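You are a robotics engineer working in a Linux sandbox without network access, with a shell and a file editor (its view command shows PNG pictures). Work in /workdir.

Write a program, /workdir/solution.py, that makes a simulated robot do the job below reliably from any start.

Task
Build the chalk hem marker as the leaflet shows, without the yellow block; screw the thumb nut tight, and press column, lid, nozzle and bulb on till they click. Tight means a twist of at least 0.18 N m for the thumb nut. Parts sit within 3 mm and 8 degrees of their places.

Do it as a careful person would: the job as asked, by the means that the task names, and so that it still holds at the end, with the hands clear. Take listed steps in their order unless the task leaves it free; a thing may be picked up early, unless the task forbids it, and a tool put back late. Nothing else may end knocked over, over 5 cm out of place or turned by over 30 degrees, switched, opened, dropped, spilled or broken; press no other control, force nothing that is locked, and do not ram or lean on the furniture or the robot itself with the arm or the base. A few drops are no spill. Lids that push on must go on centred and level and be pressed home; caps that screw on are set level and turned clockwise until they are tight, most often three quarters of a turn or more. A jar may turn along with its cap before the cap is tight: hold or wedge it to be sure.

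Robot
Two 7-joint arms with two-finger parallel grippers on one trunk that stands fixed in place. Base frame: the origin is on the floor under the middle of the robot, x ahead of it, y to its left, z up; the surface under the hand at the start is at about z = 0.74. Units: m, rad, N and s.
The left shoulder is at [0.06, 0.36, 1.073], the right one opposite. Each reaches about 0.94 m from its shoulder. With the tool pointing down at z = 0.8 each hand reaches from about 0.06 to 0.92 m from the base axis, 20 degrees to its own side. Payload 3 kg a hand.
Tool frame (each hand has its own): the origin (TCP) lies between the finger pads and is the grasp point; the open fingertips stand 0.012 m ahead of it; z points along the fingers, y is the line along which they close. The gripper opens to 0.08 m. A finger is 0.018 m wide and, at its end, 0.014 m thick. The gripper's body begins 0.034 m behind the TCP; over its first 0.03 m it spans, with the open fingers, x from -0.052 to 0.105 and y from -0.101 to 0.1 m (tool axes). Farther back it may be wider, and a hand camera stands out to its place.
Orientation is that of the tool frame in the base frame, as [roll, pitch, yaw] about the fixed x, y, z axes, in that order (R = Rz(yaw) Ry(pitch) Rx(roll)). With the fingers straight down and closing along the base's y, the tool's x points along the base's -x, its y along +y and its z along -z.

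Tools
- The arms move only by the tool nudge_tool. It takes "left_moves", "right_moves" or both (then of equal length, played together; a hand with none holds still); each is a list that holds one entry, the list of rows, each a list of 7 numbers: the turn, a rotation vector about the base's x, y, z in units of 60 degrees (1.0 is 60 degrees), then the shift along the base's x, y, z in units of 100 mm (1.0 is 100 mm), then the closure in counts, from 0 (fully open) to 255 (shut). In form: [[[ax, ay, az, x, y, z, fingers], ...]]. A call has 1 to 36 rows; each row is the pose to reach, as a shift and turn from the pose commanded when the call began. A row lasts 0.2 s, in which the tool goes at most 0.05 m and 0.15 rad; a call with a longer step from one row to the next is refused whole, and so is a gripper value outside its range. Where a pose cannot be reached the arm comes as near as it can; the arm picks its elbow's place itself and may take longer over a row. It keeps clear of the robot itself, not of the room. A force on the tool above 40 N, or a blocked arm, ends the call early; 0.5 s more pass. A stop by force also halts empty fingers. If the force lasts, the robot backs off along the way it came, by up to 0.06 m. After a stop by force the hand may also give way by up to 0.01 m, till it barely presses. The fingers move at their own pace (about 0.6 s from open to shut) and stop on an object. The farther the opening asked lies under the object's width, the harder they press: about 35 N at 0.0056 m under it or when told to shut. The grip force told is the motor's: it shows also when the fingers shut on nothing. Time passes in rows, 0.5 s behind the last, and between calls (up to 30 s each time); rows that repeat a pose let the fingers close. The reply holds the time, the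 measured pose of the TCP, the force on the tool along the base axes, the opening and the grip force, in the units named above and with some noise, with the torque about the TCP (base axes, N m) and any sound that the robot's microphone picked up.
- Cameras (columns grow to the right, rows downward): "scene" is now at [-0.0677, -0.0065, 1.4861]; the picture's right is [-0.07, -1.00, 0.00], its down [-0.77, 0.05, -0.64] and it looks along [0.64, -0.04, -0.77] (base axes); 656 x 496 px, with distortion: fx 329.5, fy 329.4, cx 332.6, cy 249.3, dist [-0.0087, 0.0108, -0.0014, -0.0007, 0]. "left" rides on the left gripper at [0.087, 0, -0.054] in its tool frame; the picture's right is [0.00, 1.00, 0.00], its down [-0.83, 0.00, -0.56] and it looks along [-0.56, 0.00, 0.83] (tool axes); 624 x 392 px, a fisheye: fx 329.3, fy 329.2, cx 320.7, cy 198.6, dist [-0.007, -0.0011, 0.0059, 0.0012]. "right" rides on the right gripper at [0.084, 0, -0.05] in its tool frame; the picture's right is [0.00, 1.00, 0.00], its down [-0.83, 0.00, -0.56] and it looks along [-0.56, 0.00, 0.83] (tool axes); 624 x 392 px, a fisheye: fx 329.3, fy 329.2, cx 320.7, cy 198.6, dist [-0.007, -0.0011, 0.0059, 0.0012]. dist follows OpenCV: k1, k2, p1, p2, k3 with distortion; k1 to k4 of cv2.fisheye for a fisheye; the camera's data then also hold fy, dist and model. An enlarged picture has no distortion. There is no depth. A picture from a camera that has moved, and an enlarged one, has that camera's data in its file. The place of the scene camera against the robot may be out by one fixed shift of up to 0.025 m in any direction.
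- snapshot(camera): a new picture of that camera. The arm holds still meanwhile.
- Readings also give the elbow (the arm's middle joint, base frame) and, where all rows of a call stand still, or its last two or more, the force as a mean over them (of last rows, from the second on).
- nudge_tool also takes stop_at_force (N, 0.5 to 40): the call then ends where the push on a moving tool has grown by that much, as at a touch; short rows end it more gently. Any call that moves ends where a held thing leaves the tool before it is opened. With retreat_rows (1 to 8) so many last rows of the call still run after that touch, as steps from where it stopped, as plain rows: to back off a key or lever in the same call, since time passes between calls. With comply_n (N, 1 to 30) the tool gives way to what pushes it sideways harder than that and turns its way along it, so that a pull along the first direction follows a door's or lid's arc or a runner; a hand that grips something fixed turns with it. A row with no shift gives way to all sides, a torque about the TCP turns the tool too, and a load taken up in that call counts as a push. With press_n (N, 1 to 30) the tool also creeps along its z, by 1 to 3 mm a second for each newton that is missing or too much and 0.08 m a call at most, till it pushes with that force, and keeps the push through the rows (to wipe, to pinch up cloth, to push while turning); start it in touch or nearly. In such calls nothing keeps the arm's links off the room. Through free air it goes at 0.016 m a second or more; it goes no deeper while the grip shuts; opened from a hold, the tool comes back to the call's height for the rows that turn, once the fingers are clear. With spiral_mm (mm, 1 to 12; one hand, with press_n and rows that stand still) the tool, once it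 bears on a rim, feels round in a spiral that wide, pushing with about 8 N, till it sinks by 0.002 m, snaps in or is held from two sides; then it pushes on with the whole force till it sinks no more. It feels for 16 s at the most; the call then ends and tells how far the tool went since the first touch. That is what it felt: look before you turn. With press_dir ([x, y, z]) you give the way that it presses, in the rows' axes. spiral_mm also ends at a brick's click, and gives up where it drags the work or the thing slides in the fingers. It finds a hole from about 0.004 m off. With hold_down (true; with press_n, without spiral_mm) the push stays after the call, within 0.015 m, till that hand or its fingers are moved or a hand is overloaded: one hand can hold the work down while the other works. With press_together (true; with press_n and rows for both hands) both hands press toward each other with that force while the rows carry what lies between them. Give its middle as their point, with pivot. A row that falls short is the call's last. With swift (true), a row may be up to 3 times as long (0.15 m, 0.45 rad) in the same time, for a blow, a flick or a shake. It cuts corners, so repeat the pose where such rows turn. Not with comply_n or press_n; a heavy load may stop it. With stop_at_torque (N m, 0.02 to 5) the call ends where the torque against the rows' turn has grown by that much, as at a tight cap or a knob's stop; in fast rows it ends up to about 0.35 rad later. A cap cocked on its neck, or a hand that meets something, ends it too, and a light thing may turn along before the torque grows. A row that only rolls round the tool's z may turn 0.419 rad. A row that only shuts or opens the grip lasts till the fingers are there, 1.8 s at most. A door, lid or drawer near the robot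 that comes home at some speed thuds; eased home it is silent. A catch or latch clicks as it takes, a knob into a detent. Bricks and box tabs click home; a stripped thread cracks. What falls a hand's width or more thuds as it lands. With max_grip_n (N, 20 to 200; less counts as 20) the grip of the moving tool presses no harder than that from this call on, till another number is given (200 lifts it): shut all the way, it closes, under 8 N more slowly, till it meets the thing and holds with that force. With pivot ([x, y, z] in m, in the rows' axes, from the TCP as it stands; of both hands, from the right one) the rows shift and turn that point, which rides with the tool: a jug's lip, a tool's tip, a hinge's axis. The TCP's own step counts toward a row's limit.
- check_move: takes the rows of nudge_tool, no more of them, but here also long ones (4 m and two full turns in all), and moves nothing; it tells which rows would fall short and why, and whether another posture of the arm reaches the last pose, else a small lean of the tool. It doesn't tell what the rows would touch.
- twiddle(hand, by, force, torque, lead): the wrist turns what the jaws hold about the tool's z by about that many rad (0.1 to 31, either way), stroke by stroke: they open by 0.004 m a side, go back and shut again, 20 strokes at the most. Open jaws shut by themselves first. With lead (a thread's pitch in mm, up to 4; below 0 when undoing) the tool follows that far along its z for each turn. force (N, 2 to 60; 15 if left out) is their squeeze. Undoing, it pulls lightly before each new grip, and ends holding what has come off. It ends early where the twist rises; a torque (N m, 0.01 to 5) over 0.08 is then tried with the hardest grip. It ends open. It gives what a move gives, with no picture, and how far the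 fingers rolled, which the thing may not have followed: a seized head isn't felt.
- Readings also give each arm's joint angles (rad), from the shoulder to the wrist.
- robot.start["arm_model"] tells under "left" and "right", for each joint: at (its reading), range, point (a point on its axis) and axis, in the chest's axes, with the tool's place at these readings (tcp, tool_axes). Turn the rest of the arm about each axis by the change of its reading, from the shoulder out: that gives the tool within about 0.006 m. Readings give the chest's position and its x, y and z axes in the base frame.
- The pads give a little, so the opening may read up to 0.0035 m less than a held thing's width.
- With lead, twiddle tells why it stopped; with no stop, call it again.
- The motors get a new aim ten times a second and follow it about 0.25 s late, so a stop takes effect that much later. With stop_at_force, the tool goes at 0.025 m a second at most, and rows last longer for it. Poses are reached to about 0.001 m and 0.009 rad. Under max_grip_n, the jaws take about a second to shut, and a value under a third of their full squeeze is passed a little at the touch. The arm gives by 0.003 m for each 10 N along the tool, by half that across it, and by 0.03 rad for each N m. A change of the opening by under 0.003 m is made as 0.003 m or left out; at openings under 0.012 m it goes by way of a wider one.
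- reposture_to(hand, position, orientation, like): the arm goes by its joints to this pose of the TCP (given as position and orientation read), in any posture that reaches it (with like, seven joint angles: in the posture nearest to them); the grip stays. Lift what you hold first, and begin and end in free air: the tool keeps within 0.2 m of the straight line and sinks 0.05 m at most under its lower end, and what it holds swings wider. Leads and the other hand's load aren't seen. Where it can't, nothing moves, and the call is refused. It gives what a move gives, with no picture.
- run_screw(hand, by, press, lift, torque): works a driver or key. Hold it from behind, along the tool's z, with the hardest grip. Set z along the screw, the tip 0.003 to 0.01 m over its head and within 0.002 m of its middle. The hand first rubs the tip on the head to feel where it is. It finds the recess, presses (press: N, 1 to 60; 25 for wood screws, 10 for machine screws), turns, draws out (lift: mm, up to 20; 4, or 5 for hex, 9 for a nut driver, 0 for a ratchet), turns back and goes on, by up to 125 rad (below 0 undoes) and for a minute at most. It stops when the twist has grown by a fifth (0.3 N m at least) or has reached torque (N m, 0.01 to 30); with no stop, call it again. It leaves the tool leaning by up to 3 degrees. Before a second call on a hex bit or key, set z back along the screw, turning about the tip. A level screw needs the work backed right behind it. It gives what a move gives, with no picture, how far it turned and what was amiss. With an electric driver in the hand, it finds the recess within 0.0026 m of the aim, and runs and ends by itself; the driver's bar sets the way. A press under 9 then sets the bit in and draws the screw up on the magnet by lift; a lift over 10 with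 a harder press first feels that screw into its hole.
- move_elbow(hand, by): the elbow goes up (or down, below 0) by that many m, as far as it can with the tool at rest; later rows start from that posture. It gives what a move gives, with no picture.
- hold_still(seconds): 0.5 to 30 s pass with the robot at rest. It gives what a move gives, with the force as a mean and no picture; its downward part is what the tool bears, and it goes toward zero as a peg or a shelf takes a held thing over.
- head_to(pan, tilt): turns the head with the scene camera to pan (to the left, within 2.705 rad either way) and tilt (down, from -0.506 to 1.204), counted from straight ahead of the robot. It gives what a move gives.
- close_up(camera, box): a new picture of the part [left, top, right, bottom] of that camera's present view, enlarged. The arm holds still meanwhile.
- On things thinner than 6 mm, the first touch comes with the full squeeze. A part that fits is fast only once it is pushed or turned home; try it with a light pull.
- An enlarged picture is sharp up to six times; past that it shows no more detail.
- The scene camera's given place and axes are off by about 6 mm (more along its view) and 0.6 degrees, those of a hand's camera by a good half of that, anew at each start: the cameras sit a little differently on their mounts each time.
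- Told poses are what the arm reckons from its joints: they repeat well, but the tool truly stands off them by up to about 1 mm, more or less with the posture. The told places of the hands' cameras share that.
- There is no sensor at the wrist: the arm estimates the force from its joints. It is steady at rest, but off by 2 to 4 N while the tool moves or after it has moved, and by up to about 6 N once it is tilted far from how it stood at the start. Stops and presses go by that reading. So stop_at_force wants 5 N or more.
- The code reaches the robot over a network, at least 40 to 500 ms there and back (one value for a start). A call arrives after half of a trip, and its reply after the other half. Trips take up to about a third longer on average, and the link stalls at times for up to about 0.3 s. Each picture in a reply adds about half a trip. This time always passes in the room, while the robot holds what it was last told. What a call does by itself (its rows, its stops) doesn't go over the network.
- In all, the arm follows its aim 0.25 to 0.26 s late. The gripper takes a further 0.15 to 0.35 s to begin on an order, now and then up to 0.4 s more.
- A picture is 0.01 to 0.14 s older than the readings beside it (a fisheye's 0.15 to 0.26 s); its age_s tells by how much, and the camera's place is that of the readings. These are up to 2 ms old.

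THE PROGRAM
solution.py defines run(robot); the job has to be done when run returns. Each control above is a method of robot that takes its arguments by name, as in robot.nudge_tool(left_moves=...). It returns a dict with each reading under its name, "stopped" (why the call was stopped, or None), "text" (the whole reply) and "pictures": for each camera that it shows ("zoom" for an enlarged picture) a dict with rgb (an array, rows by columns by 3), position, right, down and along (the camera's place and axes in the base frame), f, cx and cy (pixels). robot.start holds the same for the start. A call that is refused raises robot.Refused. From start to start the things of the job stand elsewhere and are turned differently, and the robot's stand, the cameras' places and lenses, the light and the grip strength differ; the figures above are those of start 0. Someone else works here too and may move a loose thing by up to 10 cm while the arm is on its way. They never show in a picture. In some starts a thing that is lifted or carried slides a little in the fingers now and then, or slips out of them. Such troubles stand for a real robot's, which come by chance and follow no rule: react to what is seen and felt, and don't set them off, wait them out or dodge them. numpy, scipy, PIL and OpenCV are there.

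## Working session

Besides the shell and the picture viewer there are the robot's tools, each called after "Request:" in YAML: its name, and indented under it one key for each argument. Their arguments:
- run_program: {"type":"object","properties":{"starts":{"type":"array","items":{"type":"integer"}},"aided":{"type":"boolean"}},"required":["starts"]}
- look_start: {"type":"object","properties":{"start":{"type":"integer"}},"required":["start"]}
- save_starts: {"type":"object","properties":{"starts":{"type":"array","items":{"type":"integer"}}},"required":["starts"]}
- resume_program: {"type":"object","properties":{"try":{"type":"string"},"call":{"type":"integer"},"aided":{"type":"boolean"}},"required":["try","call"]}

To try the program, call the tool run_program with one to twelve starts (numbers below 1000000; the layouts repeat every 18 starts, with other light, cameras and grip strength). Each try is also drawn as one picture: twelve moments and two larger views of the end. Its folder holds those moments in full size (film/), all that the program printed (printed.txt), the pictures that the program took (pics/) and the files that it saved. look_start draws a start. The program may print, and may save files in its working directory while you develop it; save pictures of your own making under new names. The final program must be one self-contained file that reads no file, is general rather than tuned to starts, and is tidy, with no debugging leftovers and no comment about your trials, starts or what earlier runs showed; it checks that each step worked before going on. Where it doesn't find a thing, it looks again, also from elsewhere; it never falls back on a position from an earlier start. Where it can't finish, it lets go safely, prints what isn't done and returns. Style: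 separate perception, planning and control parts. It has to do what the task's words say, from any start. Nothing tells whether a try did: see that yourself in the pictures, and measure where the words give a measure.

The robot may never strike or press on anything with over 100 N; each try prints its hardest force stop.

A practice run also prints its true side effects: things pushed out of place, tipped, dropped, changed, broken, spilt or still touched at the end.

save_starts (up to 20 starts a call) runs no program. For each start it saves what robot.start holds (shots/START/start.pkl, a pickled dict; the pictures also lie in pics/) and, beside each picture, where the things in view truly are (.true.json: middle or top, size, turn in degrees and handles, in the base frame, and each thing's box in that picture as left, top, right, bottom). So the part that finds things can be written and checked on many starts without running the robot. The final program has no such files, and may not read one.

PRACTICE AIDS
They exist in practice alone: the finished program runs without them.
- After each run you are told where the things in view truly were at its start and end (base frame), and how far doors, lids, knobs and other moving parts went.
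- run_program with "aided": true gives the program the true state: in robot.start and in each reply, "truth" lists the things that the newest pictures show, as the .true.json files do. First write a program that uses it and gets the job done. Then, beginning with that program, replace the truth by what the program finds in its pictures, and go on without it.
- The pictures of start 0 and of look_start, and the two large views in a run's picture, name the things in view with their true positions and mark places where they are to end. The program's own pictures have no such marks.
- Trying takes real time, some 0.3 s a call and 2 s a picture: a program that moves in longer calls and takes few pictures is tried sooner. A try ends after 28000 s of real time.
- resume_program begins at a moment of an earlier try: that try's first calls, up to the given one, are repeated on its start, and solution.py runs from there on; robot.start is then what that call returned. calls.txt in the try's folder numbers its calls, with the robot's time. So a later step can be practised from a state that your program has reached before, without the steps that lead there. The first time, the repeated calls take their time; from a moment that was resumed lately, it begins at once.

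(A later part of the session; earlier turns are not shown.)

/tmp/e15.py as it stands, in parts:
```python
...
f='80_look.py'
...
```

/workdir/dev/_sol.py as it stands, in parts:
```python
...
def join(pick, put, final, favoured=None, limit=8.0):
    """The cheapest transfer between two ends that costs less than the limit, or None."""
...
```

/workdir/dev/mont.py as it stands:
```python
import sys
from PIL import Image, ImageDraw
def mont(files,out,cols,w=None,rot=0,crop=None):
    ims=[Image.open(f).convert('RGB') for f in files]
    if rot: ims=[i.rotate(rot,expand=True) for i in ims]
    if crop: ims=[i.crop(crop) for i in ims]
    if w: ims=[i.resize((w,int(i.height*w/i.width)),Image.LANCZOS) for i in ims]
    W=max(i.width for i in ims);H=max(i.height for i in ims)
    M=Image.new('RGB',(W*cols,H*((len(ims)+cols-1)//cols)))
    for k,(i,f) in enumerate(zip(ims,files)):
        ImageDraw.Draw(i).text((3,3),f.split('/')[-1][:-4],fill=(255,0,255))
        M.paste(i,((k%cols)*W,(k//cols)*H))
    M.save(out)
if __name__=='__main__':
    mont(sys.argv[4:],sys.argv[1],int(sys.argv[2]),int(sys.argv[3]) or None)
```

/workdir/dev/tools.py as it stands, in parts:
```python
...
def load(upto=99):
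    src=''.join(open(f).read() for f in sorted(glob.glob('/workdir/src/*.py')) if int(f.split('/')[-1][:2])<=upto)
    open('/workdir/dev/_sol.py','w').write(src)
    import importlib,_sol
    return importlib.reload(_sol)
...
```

```bash
cd /workdir; cat > dev/t43.py <<'E'
import pickle,glob,sys,re,numpy as np
for r in sorted(glob.glob('runs/022_*')):
    st,log=pickle.load(open(r+'/log.pkl','rb'))
    for l in open(r+'/notes.txt'):
        if '] saw' in l:
            i=int(l[1:l.index(']')]); out=[]
            for j in range(i-12,i-1):
                n,k,q=log[j]
                if n!='nudge_tool': continue
                h='left' if 'left_moves' in k else 'right'
                t={x['name']:x for x in q['truth']}
                out.append('%d:%.2f(%d)'%((t['thumb nut']['yaw']-t['scale column']['yaw'])%360,q[h+'_ft_torque'][2],q[h+'_finger_force']))
            print(r[-2:],' '.join(out))
E
python3 dev/t43.py;  for r in runs/022_start47 runs/022_start40 runs/022_start43; do echo "== $r"; grep -E "\] (run|tight|slow|saw) " $r/notes.txt | sed -E 's/F \[[^]]*\] //; s/gap 0\.0//; s/\[0\.([0-9]+), (-?)0\.([0-9]+)\].*/\1,\2\3/' | cut -c1-150 | tail -n 6; done; grep -E "TROUBLE|inspect column|plan column|study col" runs/022_start38/notes.txt | cut -c1-170
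```

```text
36 220:0.24(0) 220:0.13(41) 216:0.14(41) 211:0.13(41) 207:0.03(41) 203:0.16(41) 198:0.15(41) 194:0.12(41) 190:0.07(40) 190:0.05(0) 190:0.15(0)
36 340:0.12(0) 340:0.13(41) 336:0.26(41) 332:0.12(40) 327:0.17(41) 323:0.17(41) 319:0.21(40) 315:0.42(41) 311:0.32(40) 311:0.02(0) 311:0.09(0)
38 185:0.01(0) 185:-0.01(29) 180:-0.02(30) 176:-0.05(29) 172:-0.01(30) 167:-0.13(30) 163:-0.07(29) 159:-0.03(30) 154:0.07(30) 154:0.08(0) 154:-0.08(0)
38 343:-0.04(0) 343:-0.03(29) 343:0.07(30) 343:0.09(29) 343:0.00(30) 343:0.04(29) 341:0.25(30) 337:0.30(29) 336:0.23(29) 336:-0.09(0) 336:-0.05(0)
40 248:-0.05(0) 248:-0.03(44) 244:-0.04(44) 239:-0.15(43) 235:-0.06(44) 231:-0.13(44) 226:-0.03(43) 222:0.06(44) 218:0.14(43) 218:0.18(0) 218:0.13(0)
40 110:-0.12(0) 110:-0.13(44) 110:-0.09(44) 110:0.25(43) 107:0.37(44) 104:0.36(43) 100:0.50(44) 97:0.56(44) 98:0.50(44) 98:-0.06(0) 98:0.20(0)
43 205:-0.13(0) 205:-0.15(26) 201:-0.20(27) 197:-0.06(27) 192:-0.26(27) 188:-0.32(26) 183:-0.18(26) 179:-0.15(27) 175:-0.35(27) 175:-0.30(0) 175:-0.11(0)
43 310:0.04(0) 310:0.06(27) 306:0.04(27) 302:0.10(26) 298:-0.01(27) 294:0.21(26) 290:0.28(26) 290:0.07(26) 290:0.10(27) 290:-0.14(0) 290:-0.12(0)
47 128:-0.05(0) 128:-0.05(26) 124:-0.08(25) 120:-0.06(26) 115:-0.10(25) 111:-0.03(25) 106:-0.11(26) 102:-0.07(26) 98:-0.11(25) 98:-0.12(0) 98:-0.10(0)
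47 317:-0.02(0) 317:-0.01(26) 317:0.17(25) 317:0.06(25) 317:-0.03(25) 317:0.28(26) 313:0.28(26) 312:0.22(26) 312:0.19(25) 312:-0.05(0) 312:-0.07(0)
59 35:0.16(0) 35:0.17(38) 31:0.15(39) 27:0.10(38) 23:0.03(39) 18:0.12(38) 14:0.15(38) 10:0.16(38) 5:0.17(39) 5:0.18(0) 5:0.13(0)
59 225:0.15(0) 225:0.15(38) 222:0.44(38) 217:0.44(38) 213:0.55(38) 209:0.51(39) 207:0.61(39) 207:0.52(38) 207:0.55(39) 207:0.24(0) 207:0.11(0)
== runs/022_start47
[243] saw g25 [-0.05, -0.08, -0.06, -0.1, -0.03, -0.11, -0.07, -0.11] -0.12 nut -83.0 z0.875 base -91.0 596,-038
[248] tight G20/17 T0.15 STOP rolled 1.08 slip -6 M -0.09 -0.04 -0.03 293 nut -151.0 z0.875 base -91.0 596,-038
[253] tight G28/26 T0.20 STOP rolled 1.14 slip -8 M 0.00 -0.32 -0.10 286 nut 136.0 z0.875 base -91.0 595,-038
[258] slow G200/25 T0.25 STOP rolled 0.18 slip 10 M -0.03 -0.05 -0.03 286 nut 136.0 z0.875 base -91.0 595,-038
[263] slow G200/25 T0.20 STOP rolled 0.25 slip 14 M -0.03 -0.22 -0.01 286 nut 136.0 z0.875 base -91.0 595,-038
[274] saw g25 [-0.01, 0.17, 0.06, -0.03, 0.28, 0.28, 0.22, 0.19] -0.05 nut 131.0 z0.875 base -91.0 595,-038
== runs/022_start40
[251] saw g43 [-0.03, -0.04, -0.15, -0.06, -0.13, -0.03, 0.06, 0.14] 0.18 nut 37.0 z0.875 base -91.0 594,-099
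[256] tight G20/16 T0.15 - rolled 1.47 slip -2 M 0.17 0.22 -0.04 294 nut -49.0 z0.875 base -91.0 594,-099
[261] tight G28/23 T0.20 STOP rolled 0.52 slip 7 M 0.13 -0.01 -0.12 287 nut -72.0 z0.875 base -91.0 594,-099
[266] slow G200/43 T0.25 STOP rolled 0.09 slip 5 M 0.05 -0.27 -0.10 283 nut -72.0 z0.875 base -91.0 594,-099
[271] slow G200/43 T0.20 STOP rolled 0.02 slip 2 M 0.20 -0.22 -0.01 287 nut -71.0 z0.875 base -91.0 594,-099
[282] saw g44 [-0.13, -0.09, 0.25, 0.37, 0.36, 0.5, 0.56, 0.5] -0.06 nut -84.0 z0.875 base -92.0 593,-099
== runs/022_start43
[234] saw g27 [-0.15, -0.2, -0.06, -0.26, -0.32, -0.18, -0.15, -0.35] -0.3 nut 118.0 z0.876 base 33.0 596,065
[239] tight G20/15 T0.15 - rolled 1.49 slip -7 M -0.18 -0.07 -0.09 295 nut 26.0 z0.875 base 33.0 596,065
[244] tight G28/26 T0.20 - rolled 1.50 slip -6 M -0.13 -0.24 -0.16 293 nut -65.0 z0.875 base 33.0 596,065
[249] slow G200/27 T0.25 STOP rolled 0.16 slip -1 M -0.15 0.05 0.08 293 nut -75.0 z0.875 base 33.0 596,065
[254] slow G200/27 T0.20 STOP rolled 0.49 slip -4 M -0.16 -0.23 -0.09 286 nut -107.0 z0.875 base 33.0 596,065
[265] saw g27 [0.06, 0.04, 0.1, -0.01, 0.21, 0.28, 0.07, 0.1] -0.14 nut -127.0 z0.875 base 33.0 596,065
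[21] plan column right True 0.2 slant 0 0 tcp [ 0.  0. 99.]
[23] inspect column (0.9, array([ 0.7, -1. , -0.1]), 0.1)
[27] TROUBLE the part slipped out of the right hand
[43] study column [(0.0, 94), (0.87, 93)] d1.2 -1.0 1.5 r0.2 -0.7 -0.5
[43] plan column right True 2.3 slant 13 80 tcp [-3.   0.  96.5]
[45] inspect column (0.53, array([ 2.4,  2.2, -1.9]), 97.2)
[50] study column [(0.88, 97), (0.92, 98)] d0.8 -2.4 0.5 r1.0 0.7 0.8
[50] plan column right True 2.9 slant 17 80 tcp [ 5.9  0.  88. ]
[52] inspect column (0.72, array([ 5.6, -0.1, -0. ]), 97.3)
[57] study column [(0.88, 96), (0.87, 97)] d-1.0 -0.1 0.1 r0.7 0.9 0.3
[57] plan column right True 2.6 slant 16 80 tcp [-5.9  0.  97. ]
[59] inspect column (0.81, array([-0.5,  1.1,  0.4]), 98.1)
[59] plan column right True 2.8 slant 18 80 tcp [ 8.9  0.  85.6]
[62] inspect column (0.69, array([ 5.2, -0.5,  0.3]), 97.5)
[66] study column [(0.91, 96), (0.87, 97)] d-0.7 0.2 0.2 r0.6 0.7 0.2
[66] plan column right True 2.6 slant 16 80 tcp [-5.9  0.  97. ]
[68] inspect column (0.81, array([-0.4,  0.9,  0.7]), 98.1)
[68] TROUBLE the column does not keep still
[76] plan column right True 3.0 slant 18 80 tcp [ 8.9  0.  85.6]
[79] inspect column (0.79, array([ 2.1, -0.4,  0.2]), 96.2)
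```

```bash
cd /workdir; ls runs/021_start47/d14* ; python3 dev/mont.py /tmp/m.png 3 520 runs/021_start47/d137* runs/021_start47/d147* runs/021_start47/d227*; sed -n '/===== nut/,/twist/p' runs/021_start47/notes.txt | cut -c1-200; grep -n "def fit_marker" -A22 src/35_find.py; grep -n "def fit_built" -A16 src/35_find.py; grep -n "def fit_on_guide" -A22 src/35_find.py
```

```text
runs/021_start47/d147_29.jpg
runs/021_start47/d147_30.jpg
[123] ===== nut t=267
[123] plan nut left True 0.7 slant 0 0 tcp [ 0.  0. 14.]
[127] inspect nut (0.85, array([ 0.1, -0.6,  0.5]), 0.2)
[131] grasp nut False 0.029 25.9 d0.4 0.1 0.6 r-0.1 0.4 0.2
[136] held nut 0.68 d-0.2 0.2 -0.3 r-0.3 -0.1 1.4 gap 0.029
[137] guide column 0.86 204 d-1.1 0.4 0.0 r-0.0 -0.0 -0.1
[140] down True d0.5 0.3 12.6 r0.2 -0.1 0.1 [-1.5, 0.6, -0.7] None
[141] feel d-8.3 -8.4 6.6 r-0.0 -0.9 0.3 {'the left tool went since the first touch': [-0.0079, -0.0082, 0.0008]}
[147] marker 0.34 193 d-6.6 -6.5 0.1 r-0.0 -0.0 2.6
[147] guide sleeve 0.35 107 d-3.8 -2.6 0.0 r-0.0 -0.0 -0.4
[154] twist 4.4 0.0295 0.02 [ 0.5904 -0.0394  0.8886] None
462:def fit_marker(view, world):
463-    """Fits all that is built as one thing that may have been pushed and turned. Gives a Fit of the base."""
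464-    base = world.poses["base"]
465-    whole = Shape.joined([(SHAPES[name], inverse(base) @ world.poses[name]) for name in world.built])
466-    column = carry(base, np.r_[BASE_PEG, 0] * MM)
467-    starts = [(turned(pose, turn(yaw * DEG * Z), column), handicap + 0.003 * abs(yaw))
468-              for yaw in (0, -6, 6, -12, -18, -24) for pose, handicap in pushed(base, view, (6,) if yaw in (0, -12) else ())]
469-    slack = [5 * MM, 5 * MM, 0.5 * MM, 0.2 * DEG, 0.2 * DEG, 6 * DEG]
470-    return fit_from_starts(whole, starts, view, slack, world.screens(world.built), 6 * MM, 0.7)
471-
472-
473-def fit_on_guide(step, seat, view, others):
474-    """The best Sighting of a part at any height along its guide."""
475-    slack = [2 * MM, 2 * MM, 2 * MM, 3 * DEG, 3 * DEG, 0.01 * DEG if step.symmetry == ROUND else 3 * DEG]
476-    poses = [fit_pose(SHAPES[step.name], shifted(seat, height * MM * Z), [view], slack, others, 3 * MM).pose
477-             for height in np.arange(0, step.entry + 3, 4)]
478-    score, pose = max(((rate(step.name, pose, view, others), pose) for pose in poses), key=lambda entry: entry[0])
479-    return Sighting(step.name, pose, score, score)
480-
481-
482-def calibrate_mount(views):
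483-    """Where a hand's camera truly sits, from views of the open pads in the tool's frame. Gives a Fit of the mount."""
484-    told = views[0].mount
452:def fit_built(name, pose, spot, view, others):
453-    """Fits a part of the marker, which keeps its height but may have been pushed; it is exact at the given spot."""
454-    point = carry(inverse(pose), spot)
455-    spin = 0.01 * DEG if SYMMETRY[name] == ROUND else 2 * DEG
456-    slack = [2 * MM, 2 * MM, 1.2 * MM, 0.6 * DEG, 0.6 * DEG, spin]
457-    fit = fit_from_starts(SHAPES[name], pushed(pose, view, (2.5, 5)), view, slack, others, 2 * MM, pivot=point)
458-    found = anchored(fit.pose, pose, point, view)
459-    return replace(fit, pose=turned(found, swing(found[:3, 2], Z), carry(found, point)))
460-
461-
462-def fit_marker(view, world):
463-    """Fits all that is built as one thing that may have been pushed and turned. Gives a Fit of the base."""
464-    base = world.poses["base"]
465-    whole = Shape.joined([(SHAPES[name], inverse(base) @ world.poses[name]) for name in world.built])
466-    column = carry(base, np.r_[BASE_PEG, 0] * MM)
467-    starts = [(turned(pose, turn(yaw * DEG * Z), column), handicap + 0.003 * abs(yaw))
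468-              for yaw in (0, -6, 6, -12, -18, -24) for pose, handicap in pushed(base, view, (6,) if yaw in (0, -12) else ())]
473:def fit_on_guide(step, seat, view, others):
474-    """The best Sighting of a part at any height along its guide."""
475-    slack = [2 * MM, 2 * MM, 2 * MM, 3 * DEG, 3 * DEG, 0.01 * DEG if step.symmetry == ROUND else 3 * DEG]
476-    poses = [fit_pose(SHAPES[step.name], shifted(seat, height * MM * Z), [view], slack, others, 3 * MM).pose
477-             for height in np.arange(0, step.entry + 3, 4)]
478-    score, pose = max(((rate(step.name, pose, view, others), pose) for pose in poses), key=lambda entry: entry[0])
479-    return Sighting(step.name, pose, score, score)
480-
481-
482-def calibrate_mount(views):
483-    """Where a hand's camera truly sits, from views of the open pads in the tool's frame. Gives a Fit of the mount."""
484-    told = views[0].mount
485-    fits = [fit_pose(OPEN_PADS, frame(depth * MM * told[:3, 2]), views, [0.006] * 6, reach=5 * MM,
486-                     prior=np.eye(4), pivot=told[:3, 3]) for depth in (-12, -6, 0, 6, 12)]
487-    best = max(fits, key=lambda fit: fit.support)
488-    return Fit(inverse(best.pose) @ told, best.support)
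489-
490-
491-def overlap(first, second):
492-    """Whether two Sightings claim the same room."""
493-    a, b = (carry(s.pose, SHAPES[s.name].points[::3]) for s in (first, second))
494-    return max(np.mean(cKDTree(p).query(q)[0] < 4 * MM) for p, q in ((a, b), (b, a))) > 0.25
495-
```

View /tmp/m.png

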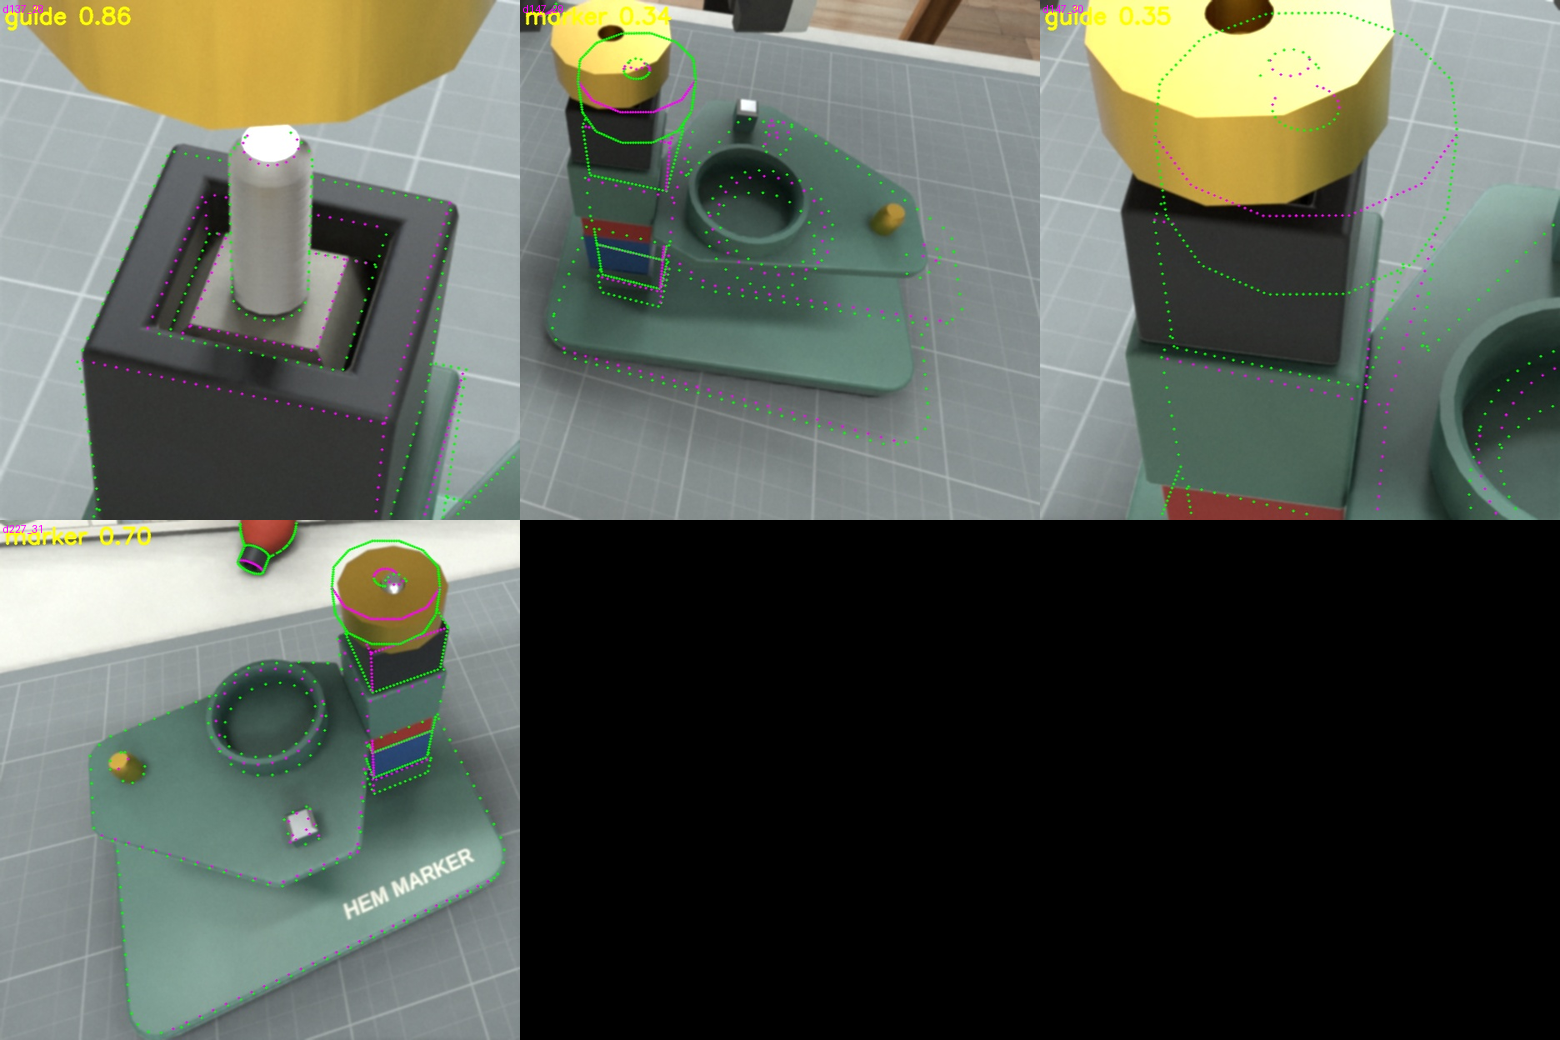

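```bash
cd /workdir; cat src/30_fit.py
```

```text
# =============================================================================
# Perception: pictures and edge fitting
# =============================================================================

def colour_likeness(rgb):
    """How much white-balanced pixels (board grey = 1) look like each of COLOURS, from 0 to 1."""
    hsv = cv2.cvtColor(np.ascontiguousarray(rgb, np.float32), cv2.COLOR_RGB2HSV)
    hue, sat, value = hsv[..., 0], hsv[..., 1], hsv[..., 2]

    def near(middle, width):
        return ramp(np.abs((hue - middle + 180) % 360 - 180), width + 8, width)

    lit = ramp(value, 0.08, 0.18)
    return np.stack([
        np.ones_like(hue),
        near(3, 12) * ramp(sat, 0.35, 0.5) * lit,
        near(215, 18) * ramp(sat, 0.18, 0.32) * lit,
        near(42, 9) * ramp(sat, 0.45, 0.6) * lit,
        near(150, 28) * ramp(sat, 0.1, 0.18) * lit,
        ramp(value, 0.7, 0.45) * np.maximum(ramp(sat, 0.45, 0.3), 1 - lit),
        near(38, 18) * ramp(sat, 0.05, 0.1) * ramp(sat, 0.45, 0.35) * ramp(value, 0.3, 0.5),
        ramp(sat, 0.25, 0.15) * ramp(value, 0.45, 0.8),
        near(32, 6) * ramp(sat, 0.25, 0.35) * lit,
        ramp(sat, 0.14, 0.07) * ramp(value, 1.35, 1.15) * ramp(value, 0.4, 0.55)], -1)


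class View:
    """An enlarged picture with its camera's pose, and the hand that it was taken from."""

    def __init__(self, picture, tool, mount, grey=(128, 128, 128), hand_bodies=()):
        self.f = picture["f"]
        self.centre = np.array([picture["cx"], picture["cy"]])
        self.image = cv2.GaussianBlur(picture["rgb"].astype(np.float32), (0, 0), 0.9)
        self.size = np.array(self.image.shape[1::-1])
        self.tool, self.mount = tool, mount
        self.grey = np.asarray(grey, np.float32)
        self.hand_bodies = list(hand_bodies)

    @property
    def camera(self):
        return self.tool @ self.mount

    def project(self, points):
        local = carry(inverse(self.camera), points)
        return self.f * local[..., :2] / np.maximum(local[..., 2:], 1e-3) + self.centre

    def rays(self, pixels):
        flat = (np.asarray(pixels, float) - self.centre) / self.f
        return np.concatenate([flat, np.ones_like(flat[..., :1])], -1) @ self.camera[:3, :3].T

    def at_height(self, pixels, z):
        rays, eye = self.rays(pixels), self.camera[:3, 3]
        return eye + rays * (z - eye[2]) / np.minimum(rays[..., 2:], -1e-3)

    def inside(self, pixels, border=3):
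        return np.all((pixels >= border) & (pixels < self.size - border), -1)

    def pixel_size(self, point):
        return max(carry(inverse(self.camera), point)[2], 1e-3) / self.f

    def sample(self, pixels):
        pixels = pixels.astype(np.float32)
        return cv2.remap(self.image, pixels[..., 0], pixels[..., 1], cv2.INTER_LINEAR,
                         borderMode=cv2.BORDER_REPLICATE)


def hidden(eye, points, bodies):
    """Which points the (shape, pose) bodies hide from the eye."""
    result = np.zeros(len(points), bool)
    for shape, pose in bodies:
        back = inverse(pose)
        origin = carry(back, eye)
        rays = (points - eye) @ pose[:3, :3]
        centre = shape.middle - origin
        along = np.clip(rays @ centre / np.sum(rays * rays, 1), 0, 1)
        near = np.linalg.norm(rays * along[:, None] - centre, axis=1) < shape.radius
        near = np.flatnonzero(near & ~result)
        if not len(near):
            continue
        corners = shape.triangles - origin
        depth = np.sum(corners[:, 0] * shape.normals, 1)
        front = depth < 0
        corners, rays = corners[front], rays[near].astype(np.float32)
        hit = rays @ shape.normals[front].T.astype(np.float32) < depth[front]
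        for k in range(3):
            hit &= rays @ np.cross(corners[:, k], corners[:, k - 1]).T.astype(np.float32) >= 0
        result[near] = hit.any(1)
    return result


def edge_points(shape, index, share, eye):
    """Where a shape's edges show from an eye in its frame, allowing for their fillets."""
    start, end = shape.edge_ends[index].transpose(1, 0, 2)
    sharp = start + share[:, None] * (end - start)
    first, second = shape.edge_normals[index].transpose(1, 0, 2)
    outward, tangent = unit(first + second), unit(end - start)
    across = unit(np.cross(tangent, eye - sharp))
    across *= np.where(np.sum(across * outward, 1) < 0, -1, 1)[:, None]
    rim = np.sum(first * (eye - sharp), 1) * np.sum(second * (eye - sharp), 1) < 0
    fillet = shape.edge_fillet[index, None]
    axis = sharp - outward * fillet / np.maximum(np.sum(outward * first, 1), 0.3)[:, None]
    return axis + fillet * np.where(rim[:, None], across, outward), sharp + 0.15 * MM * outward, across, rim


@dataclass
class Outline:
    """Points on the visible edges of a shape in one view."""
    index: np.ndarray       # which edge of the shape
    share: np.ndarray       # how far along that edge
    points: np.ndarray      # in the shape's frame
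    pixels: np.ndarray
    normals: np.ndarray     # in the picture; outward on a rim
    rim: np.ndarray         # the surface turns away here
    colours: np.ndarray     # of the faces that meet here
    length: float           # of all that shows, in pixels


def outline(shape, pose, view, others=(), count=260):
    """Samples the edges that a shape shows in a view, where neither it nor others hide them."""
    eye = carry(inverse(pose), view.camera[:3, 3])
    facing = np.einsum("efk,ek->ef", shape.edge_normals, eye - shape.edge_ends[:, 0]) > 0
    shows = np.where(facing.all(1), shape.edge_crease, facing.any(1) & shape.edge_convex)
    ends = view.project(carry(pose, shape.edge_ends))
    lengths = np.minimum(np.linalg.norm(ends[:, 1] - ends[:, 0], axis=1), 2000) * shows
    total = np.cumsum(lengths)
    in_picture = np.mean([view.inside(ends[:, 0] + share * (ends[:, 1] - ends[:, 0])) for share in (0.2, 0.5, 0.8)], 0)
    count = int(np.clip(total[-1] / 2.5, 2, 1.6 * count / max(in_picture @ lengths / max(total[-1], 1), 0.15)))
    marks = (np.arange(count) + 0.5) / count * total[-1]
    index = np.minimum(np.searchsorted(total, marks), len(total) - 1)
    share = 1 - (total[index] - marks) / np.maximum(lengths[index], 1e-9)
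    points, lifted, across, rim = edge_points(shape, index, share, eye)
    pixels = view.project(carry(pose, points))
    tangents = unit(ends[index, 1] - ends[index, 0])
    normals = np.c_[tangents[:, 1], -tangents[:, 0]]
    out = view.project(carry(pose, points + 0.1 * MM * across)) - pixels
    normals *= np.where(np.sum(normals * out, 1) < 0, -1, 1)[:, None]
    keep = np.flatnonzero(view.inside(pixels))
    lifted = carry(pose, lifted + 0.3 * MM * unit(eye - lifted))[keep]
    keep = keep[~hidden(view.camera[:3, 3], lifted, [(shape, pose), *others, *view.hand_bodies])]
    return Outline(index[keep], share[keep], points[keep], pixels[keep], normals[keep], rim[keep],
                   shape.edge_colours[index[keep]], total[-1] * len(keep) / count)


def edge_candidates(view, line, reach, keep=4):
    """The picture's best edges within reach pixels across each outline point: offsets and weights."""
    step = max(1.0, reach / 14)
    offsets = np.arange(-int(reach / step) - 3, int(reach / step) + 4) * step
    along = np.c_[-line.normals[:, 1], line.normals[:, 0]]
    across = line.pixels[:, None] + offsets[:, None] * line.normals[:, None]
    profile = np.mean([view.sample(across + k * along[:, None]) for k in (-3, -1.5, 0, 1.5, 3)], 0)
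    slope = np.zeros(profile.shape[:2], np.float32)
    slope[:, 1:-1] = np.linalg.norm(profile[:, 2:] - profile[:, :-2], axis=2) / 2
    before, here, after = slope[:, 2:-4], slope[:, 3:-3], slope[:, 4:-2]
    peak = (here >= before) & (here > after) & view.inside(across[:, 3:-3], 1)
    fine = 0.5 * (before - after) / np.minimum(before - 2 * here + after, -1e-6)
    likeness = np.take_along_axis(colour_likeness(profile / view.grey), line.colours[:, None], 2).max(2)
    inner, outer = likeness[:, :-6], likeness[:, 6:]
    match = np.where(line.rim[:, None], inner * (1 - 0.3 * outer), 0.7 * np.maximum(inner, outer))
    strength = np.maximum(here - 1.0, 0)
    weights = peak * strength / (strength + 3.0) * (0.15 + 0.85 * match)
    best = np.argsort(-weights, 1)[:, :keep]
    places = offsets[3:-3] + np.clip(fine, -1, 1) * step
    return np.take_along_axis(places, best, 1), np.take_along_axis(weights, best, 1)


class Matches:
    """The picture edges near one shape's outline in one view, as terms of a least-squares fit."""

    def __init__(self, shape, pose, view, others, reach):
        self.view, self.reach = view, reach
        self.line = outline(shape, pose, view, others)
        self.count = len(self.line.points)
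        if self.count:
            self.offsets, self.weights = edge_candidates(view, self.line, reach)

    def residuals(self, pose, sigma):
        """Distances in pixels to the likeliest edges, their weights, and the gradient of each distance."""
        line, camera = self.line, self.view.camera
        points = carry(pose, line.points)
        local = carry(inverse(camera), points)
        moved = np.sum((self.view.project(points) - line.pixels) * line.normals, 1)
        errors = self.offsets - moved[:, None]
        weights = self.weights / (1 + (errors / sigma) ** 2) ** 2
        rows, best = np.arange(self.count), weights.argmax(1)
        slant = np.sum(line.normals * local[:, :2], 1) / local[:, 2]
        gradient = (np.c_[line.normals, -slant] * self.view.f / local[:, 2:]) @ camera[:3, :3].T
        return errors[rows, best], weights[rows, best], points, gradient

    def support(self, pose, tolerance):
        """For each outline point, how well a picture edge bears it out (0 to 1)."""
        _, weights, _, _ = self.residuals(pose, 2 * tolerance)
        return ramp(weights, 0.03, 0.3)


@dataclass
class Fit:
    pose: np.ndarray
    support: float = 0.0    # share of the outline that the pictures bear out
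    count: int = 0
    spread: np.ndarray = None   # covariance of shift and turn


def fit_pose(shape, pose, views, slack, others=(), reach=3 * MM, prior=None, axes=None, pivot=None):
    """Moves a shape till its edges lie on those of the pictures.

    slack holds the expected errors of the prior pose: three shifts of the pivot
    and three turns, along the given axes. reach is how far edges are sought.
    """
    prior = pose if prior is None else prior
    pivot = shape.middle if pivot is None else pivot
    scale = np.kron(np.eye(2), np.eye(3) if axes is None else axes.T) / np.asarray(slack)[:, None]
    stiffness = scale.T @ scale
    sizes = [view.pixel_size(carry(pose, pivot)) for view in views]
    floor = 3.0 * min(sizes)
    reaches = [reach]
    while reaches[-1] > floor:
        reaches.append(max(reaches[-1] * 0.45, floor))
    normal = stiffness
    for span in reaches + [floor]:
        sets = [Matches(shape, pose, view, others, max(span / size, 3.0)) for view, size in zip(views, sizes)]
        sets = [m for m in sets if m.count >= 8]
        for narrowing in (0.8, 0.6, 0.45, 0.35):
            middle = carry(pose, pivot)
            drift = np.r_[middle - carry(prior, pivot), turn_vector(pose[:3, :3] @ prior[:3, :3].T)]
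            normal, pull = stiffness.copy(), -stiffness @ drift
            for matches in sets:
                sigma = max(matches.reach * narrowing, 1.2)
                errors, weights, points, gradient = matches.residuals(pose, sigma)
                rows = np.c_[gradient, np.cross(points - middle, gradient)]
                weighted = rows.T * weights / (1.5 * sigma) ** 2
                normal += weighted @ rows
                pull += weighted @ errors
            step = np.linalg.solve(normal, pull)
            pose = shifted(turned(pose, turn(step[3:]), middle), step[:3])
    if not sets:
        return Fit(pose, spread=np.linalg.inv(normal))
    support = np.concatenate([m.support(pose, max(1.0, 0.15 * MM / m.view.pixel_size(middle))) for m in sets])
    return Fit(pose, float(support.mean()), len(support), np.linalg.inv(normal))


def fit_from_starts(shape, starts, view, slack, others, reach=3 * MM, enough=0.8, **options):
    """The best Fit from (pose, handicap) starts, which are tried in turn till one has enough support."""
    best, worth = None, -1
    for pose, handicap in starts:
        fit = fit_pose(shape, pose, [view], slack, others, reach, **options)
        if fit.support - handicap > worth:
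            best, worth = fit, fit.support - handicap
        if worth > enough:
            break
    return best
```

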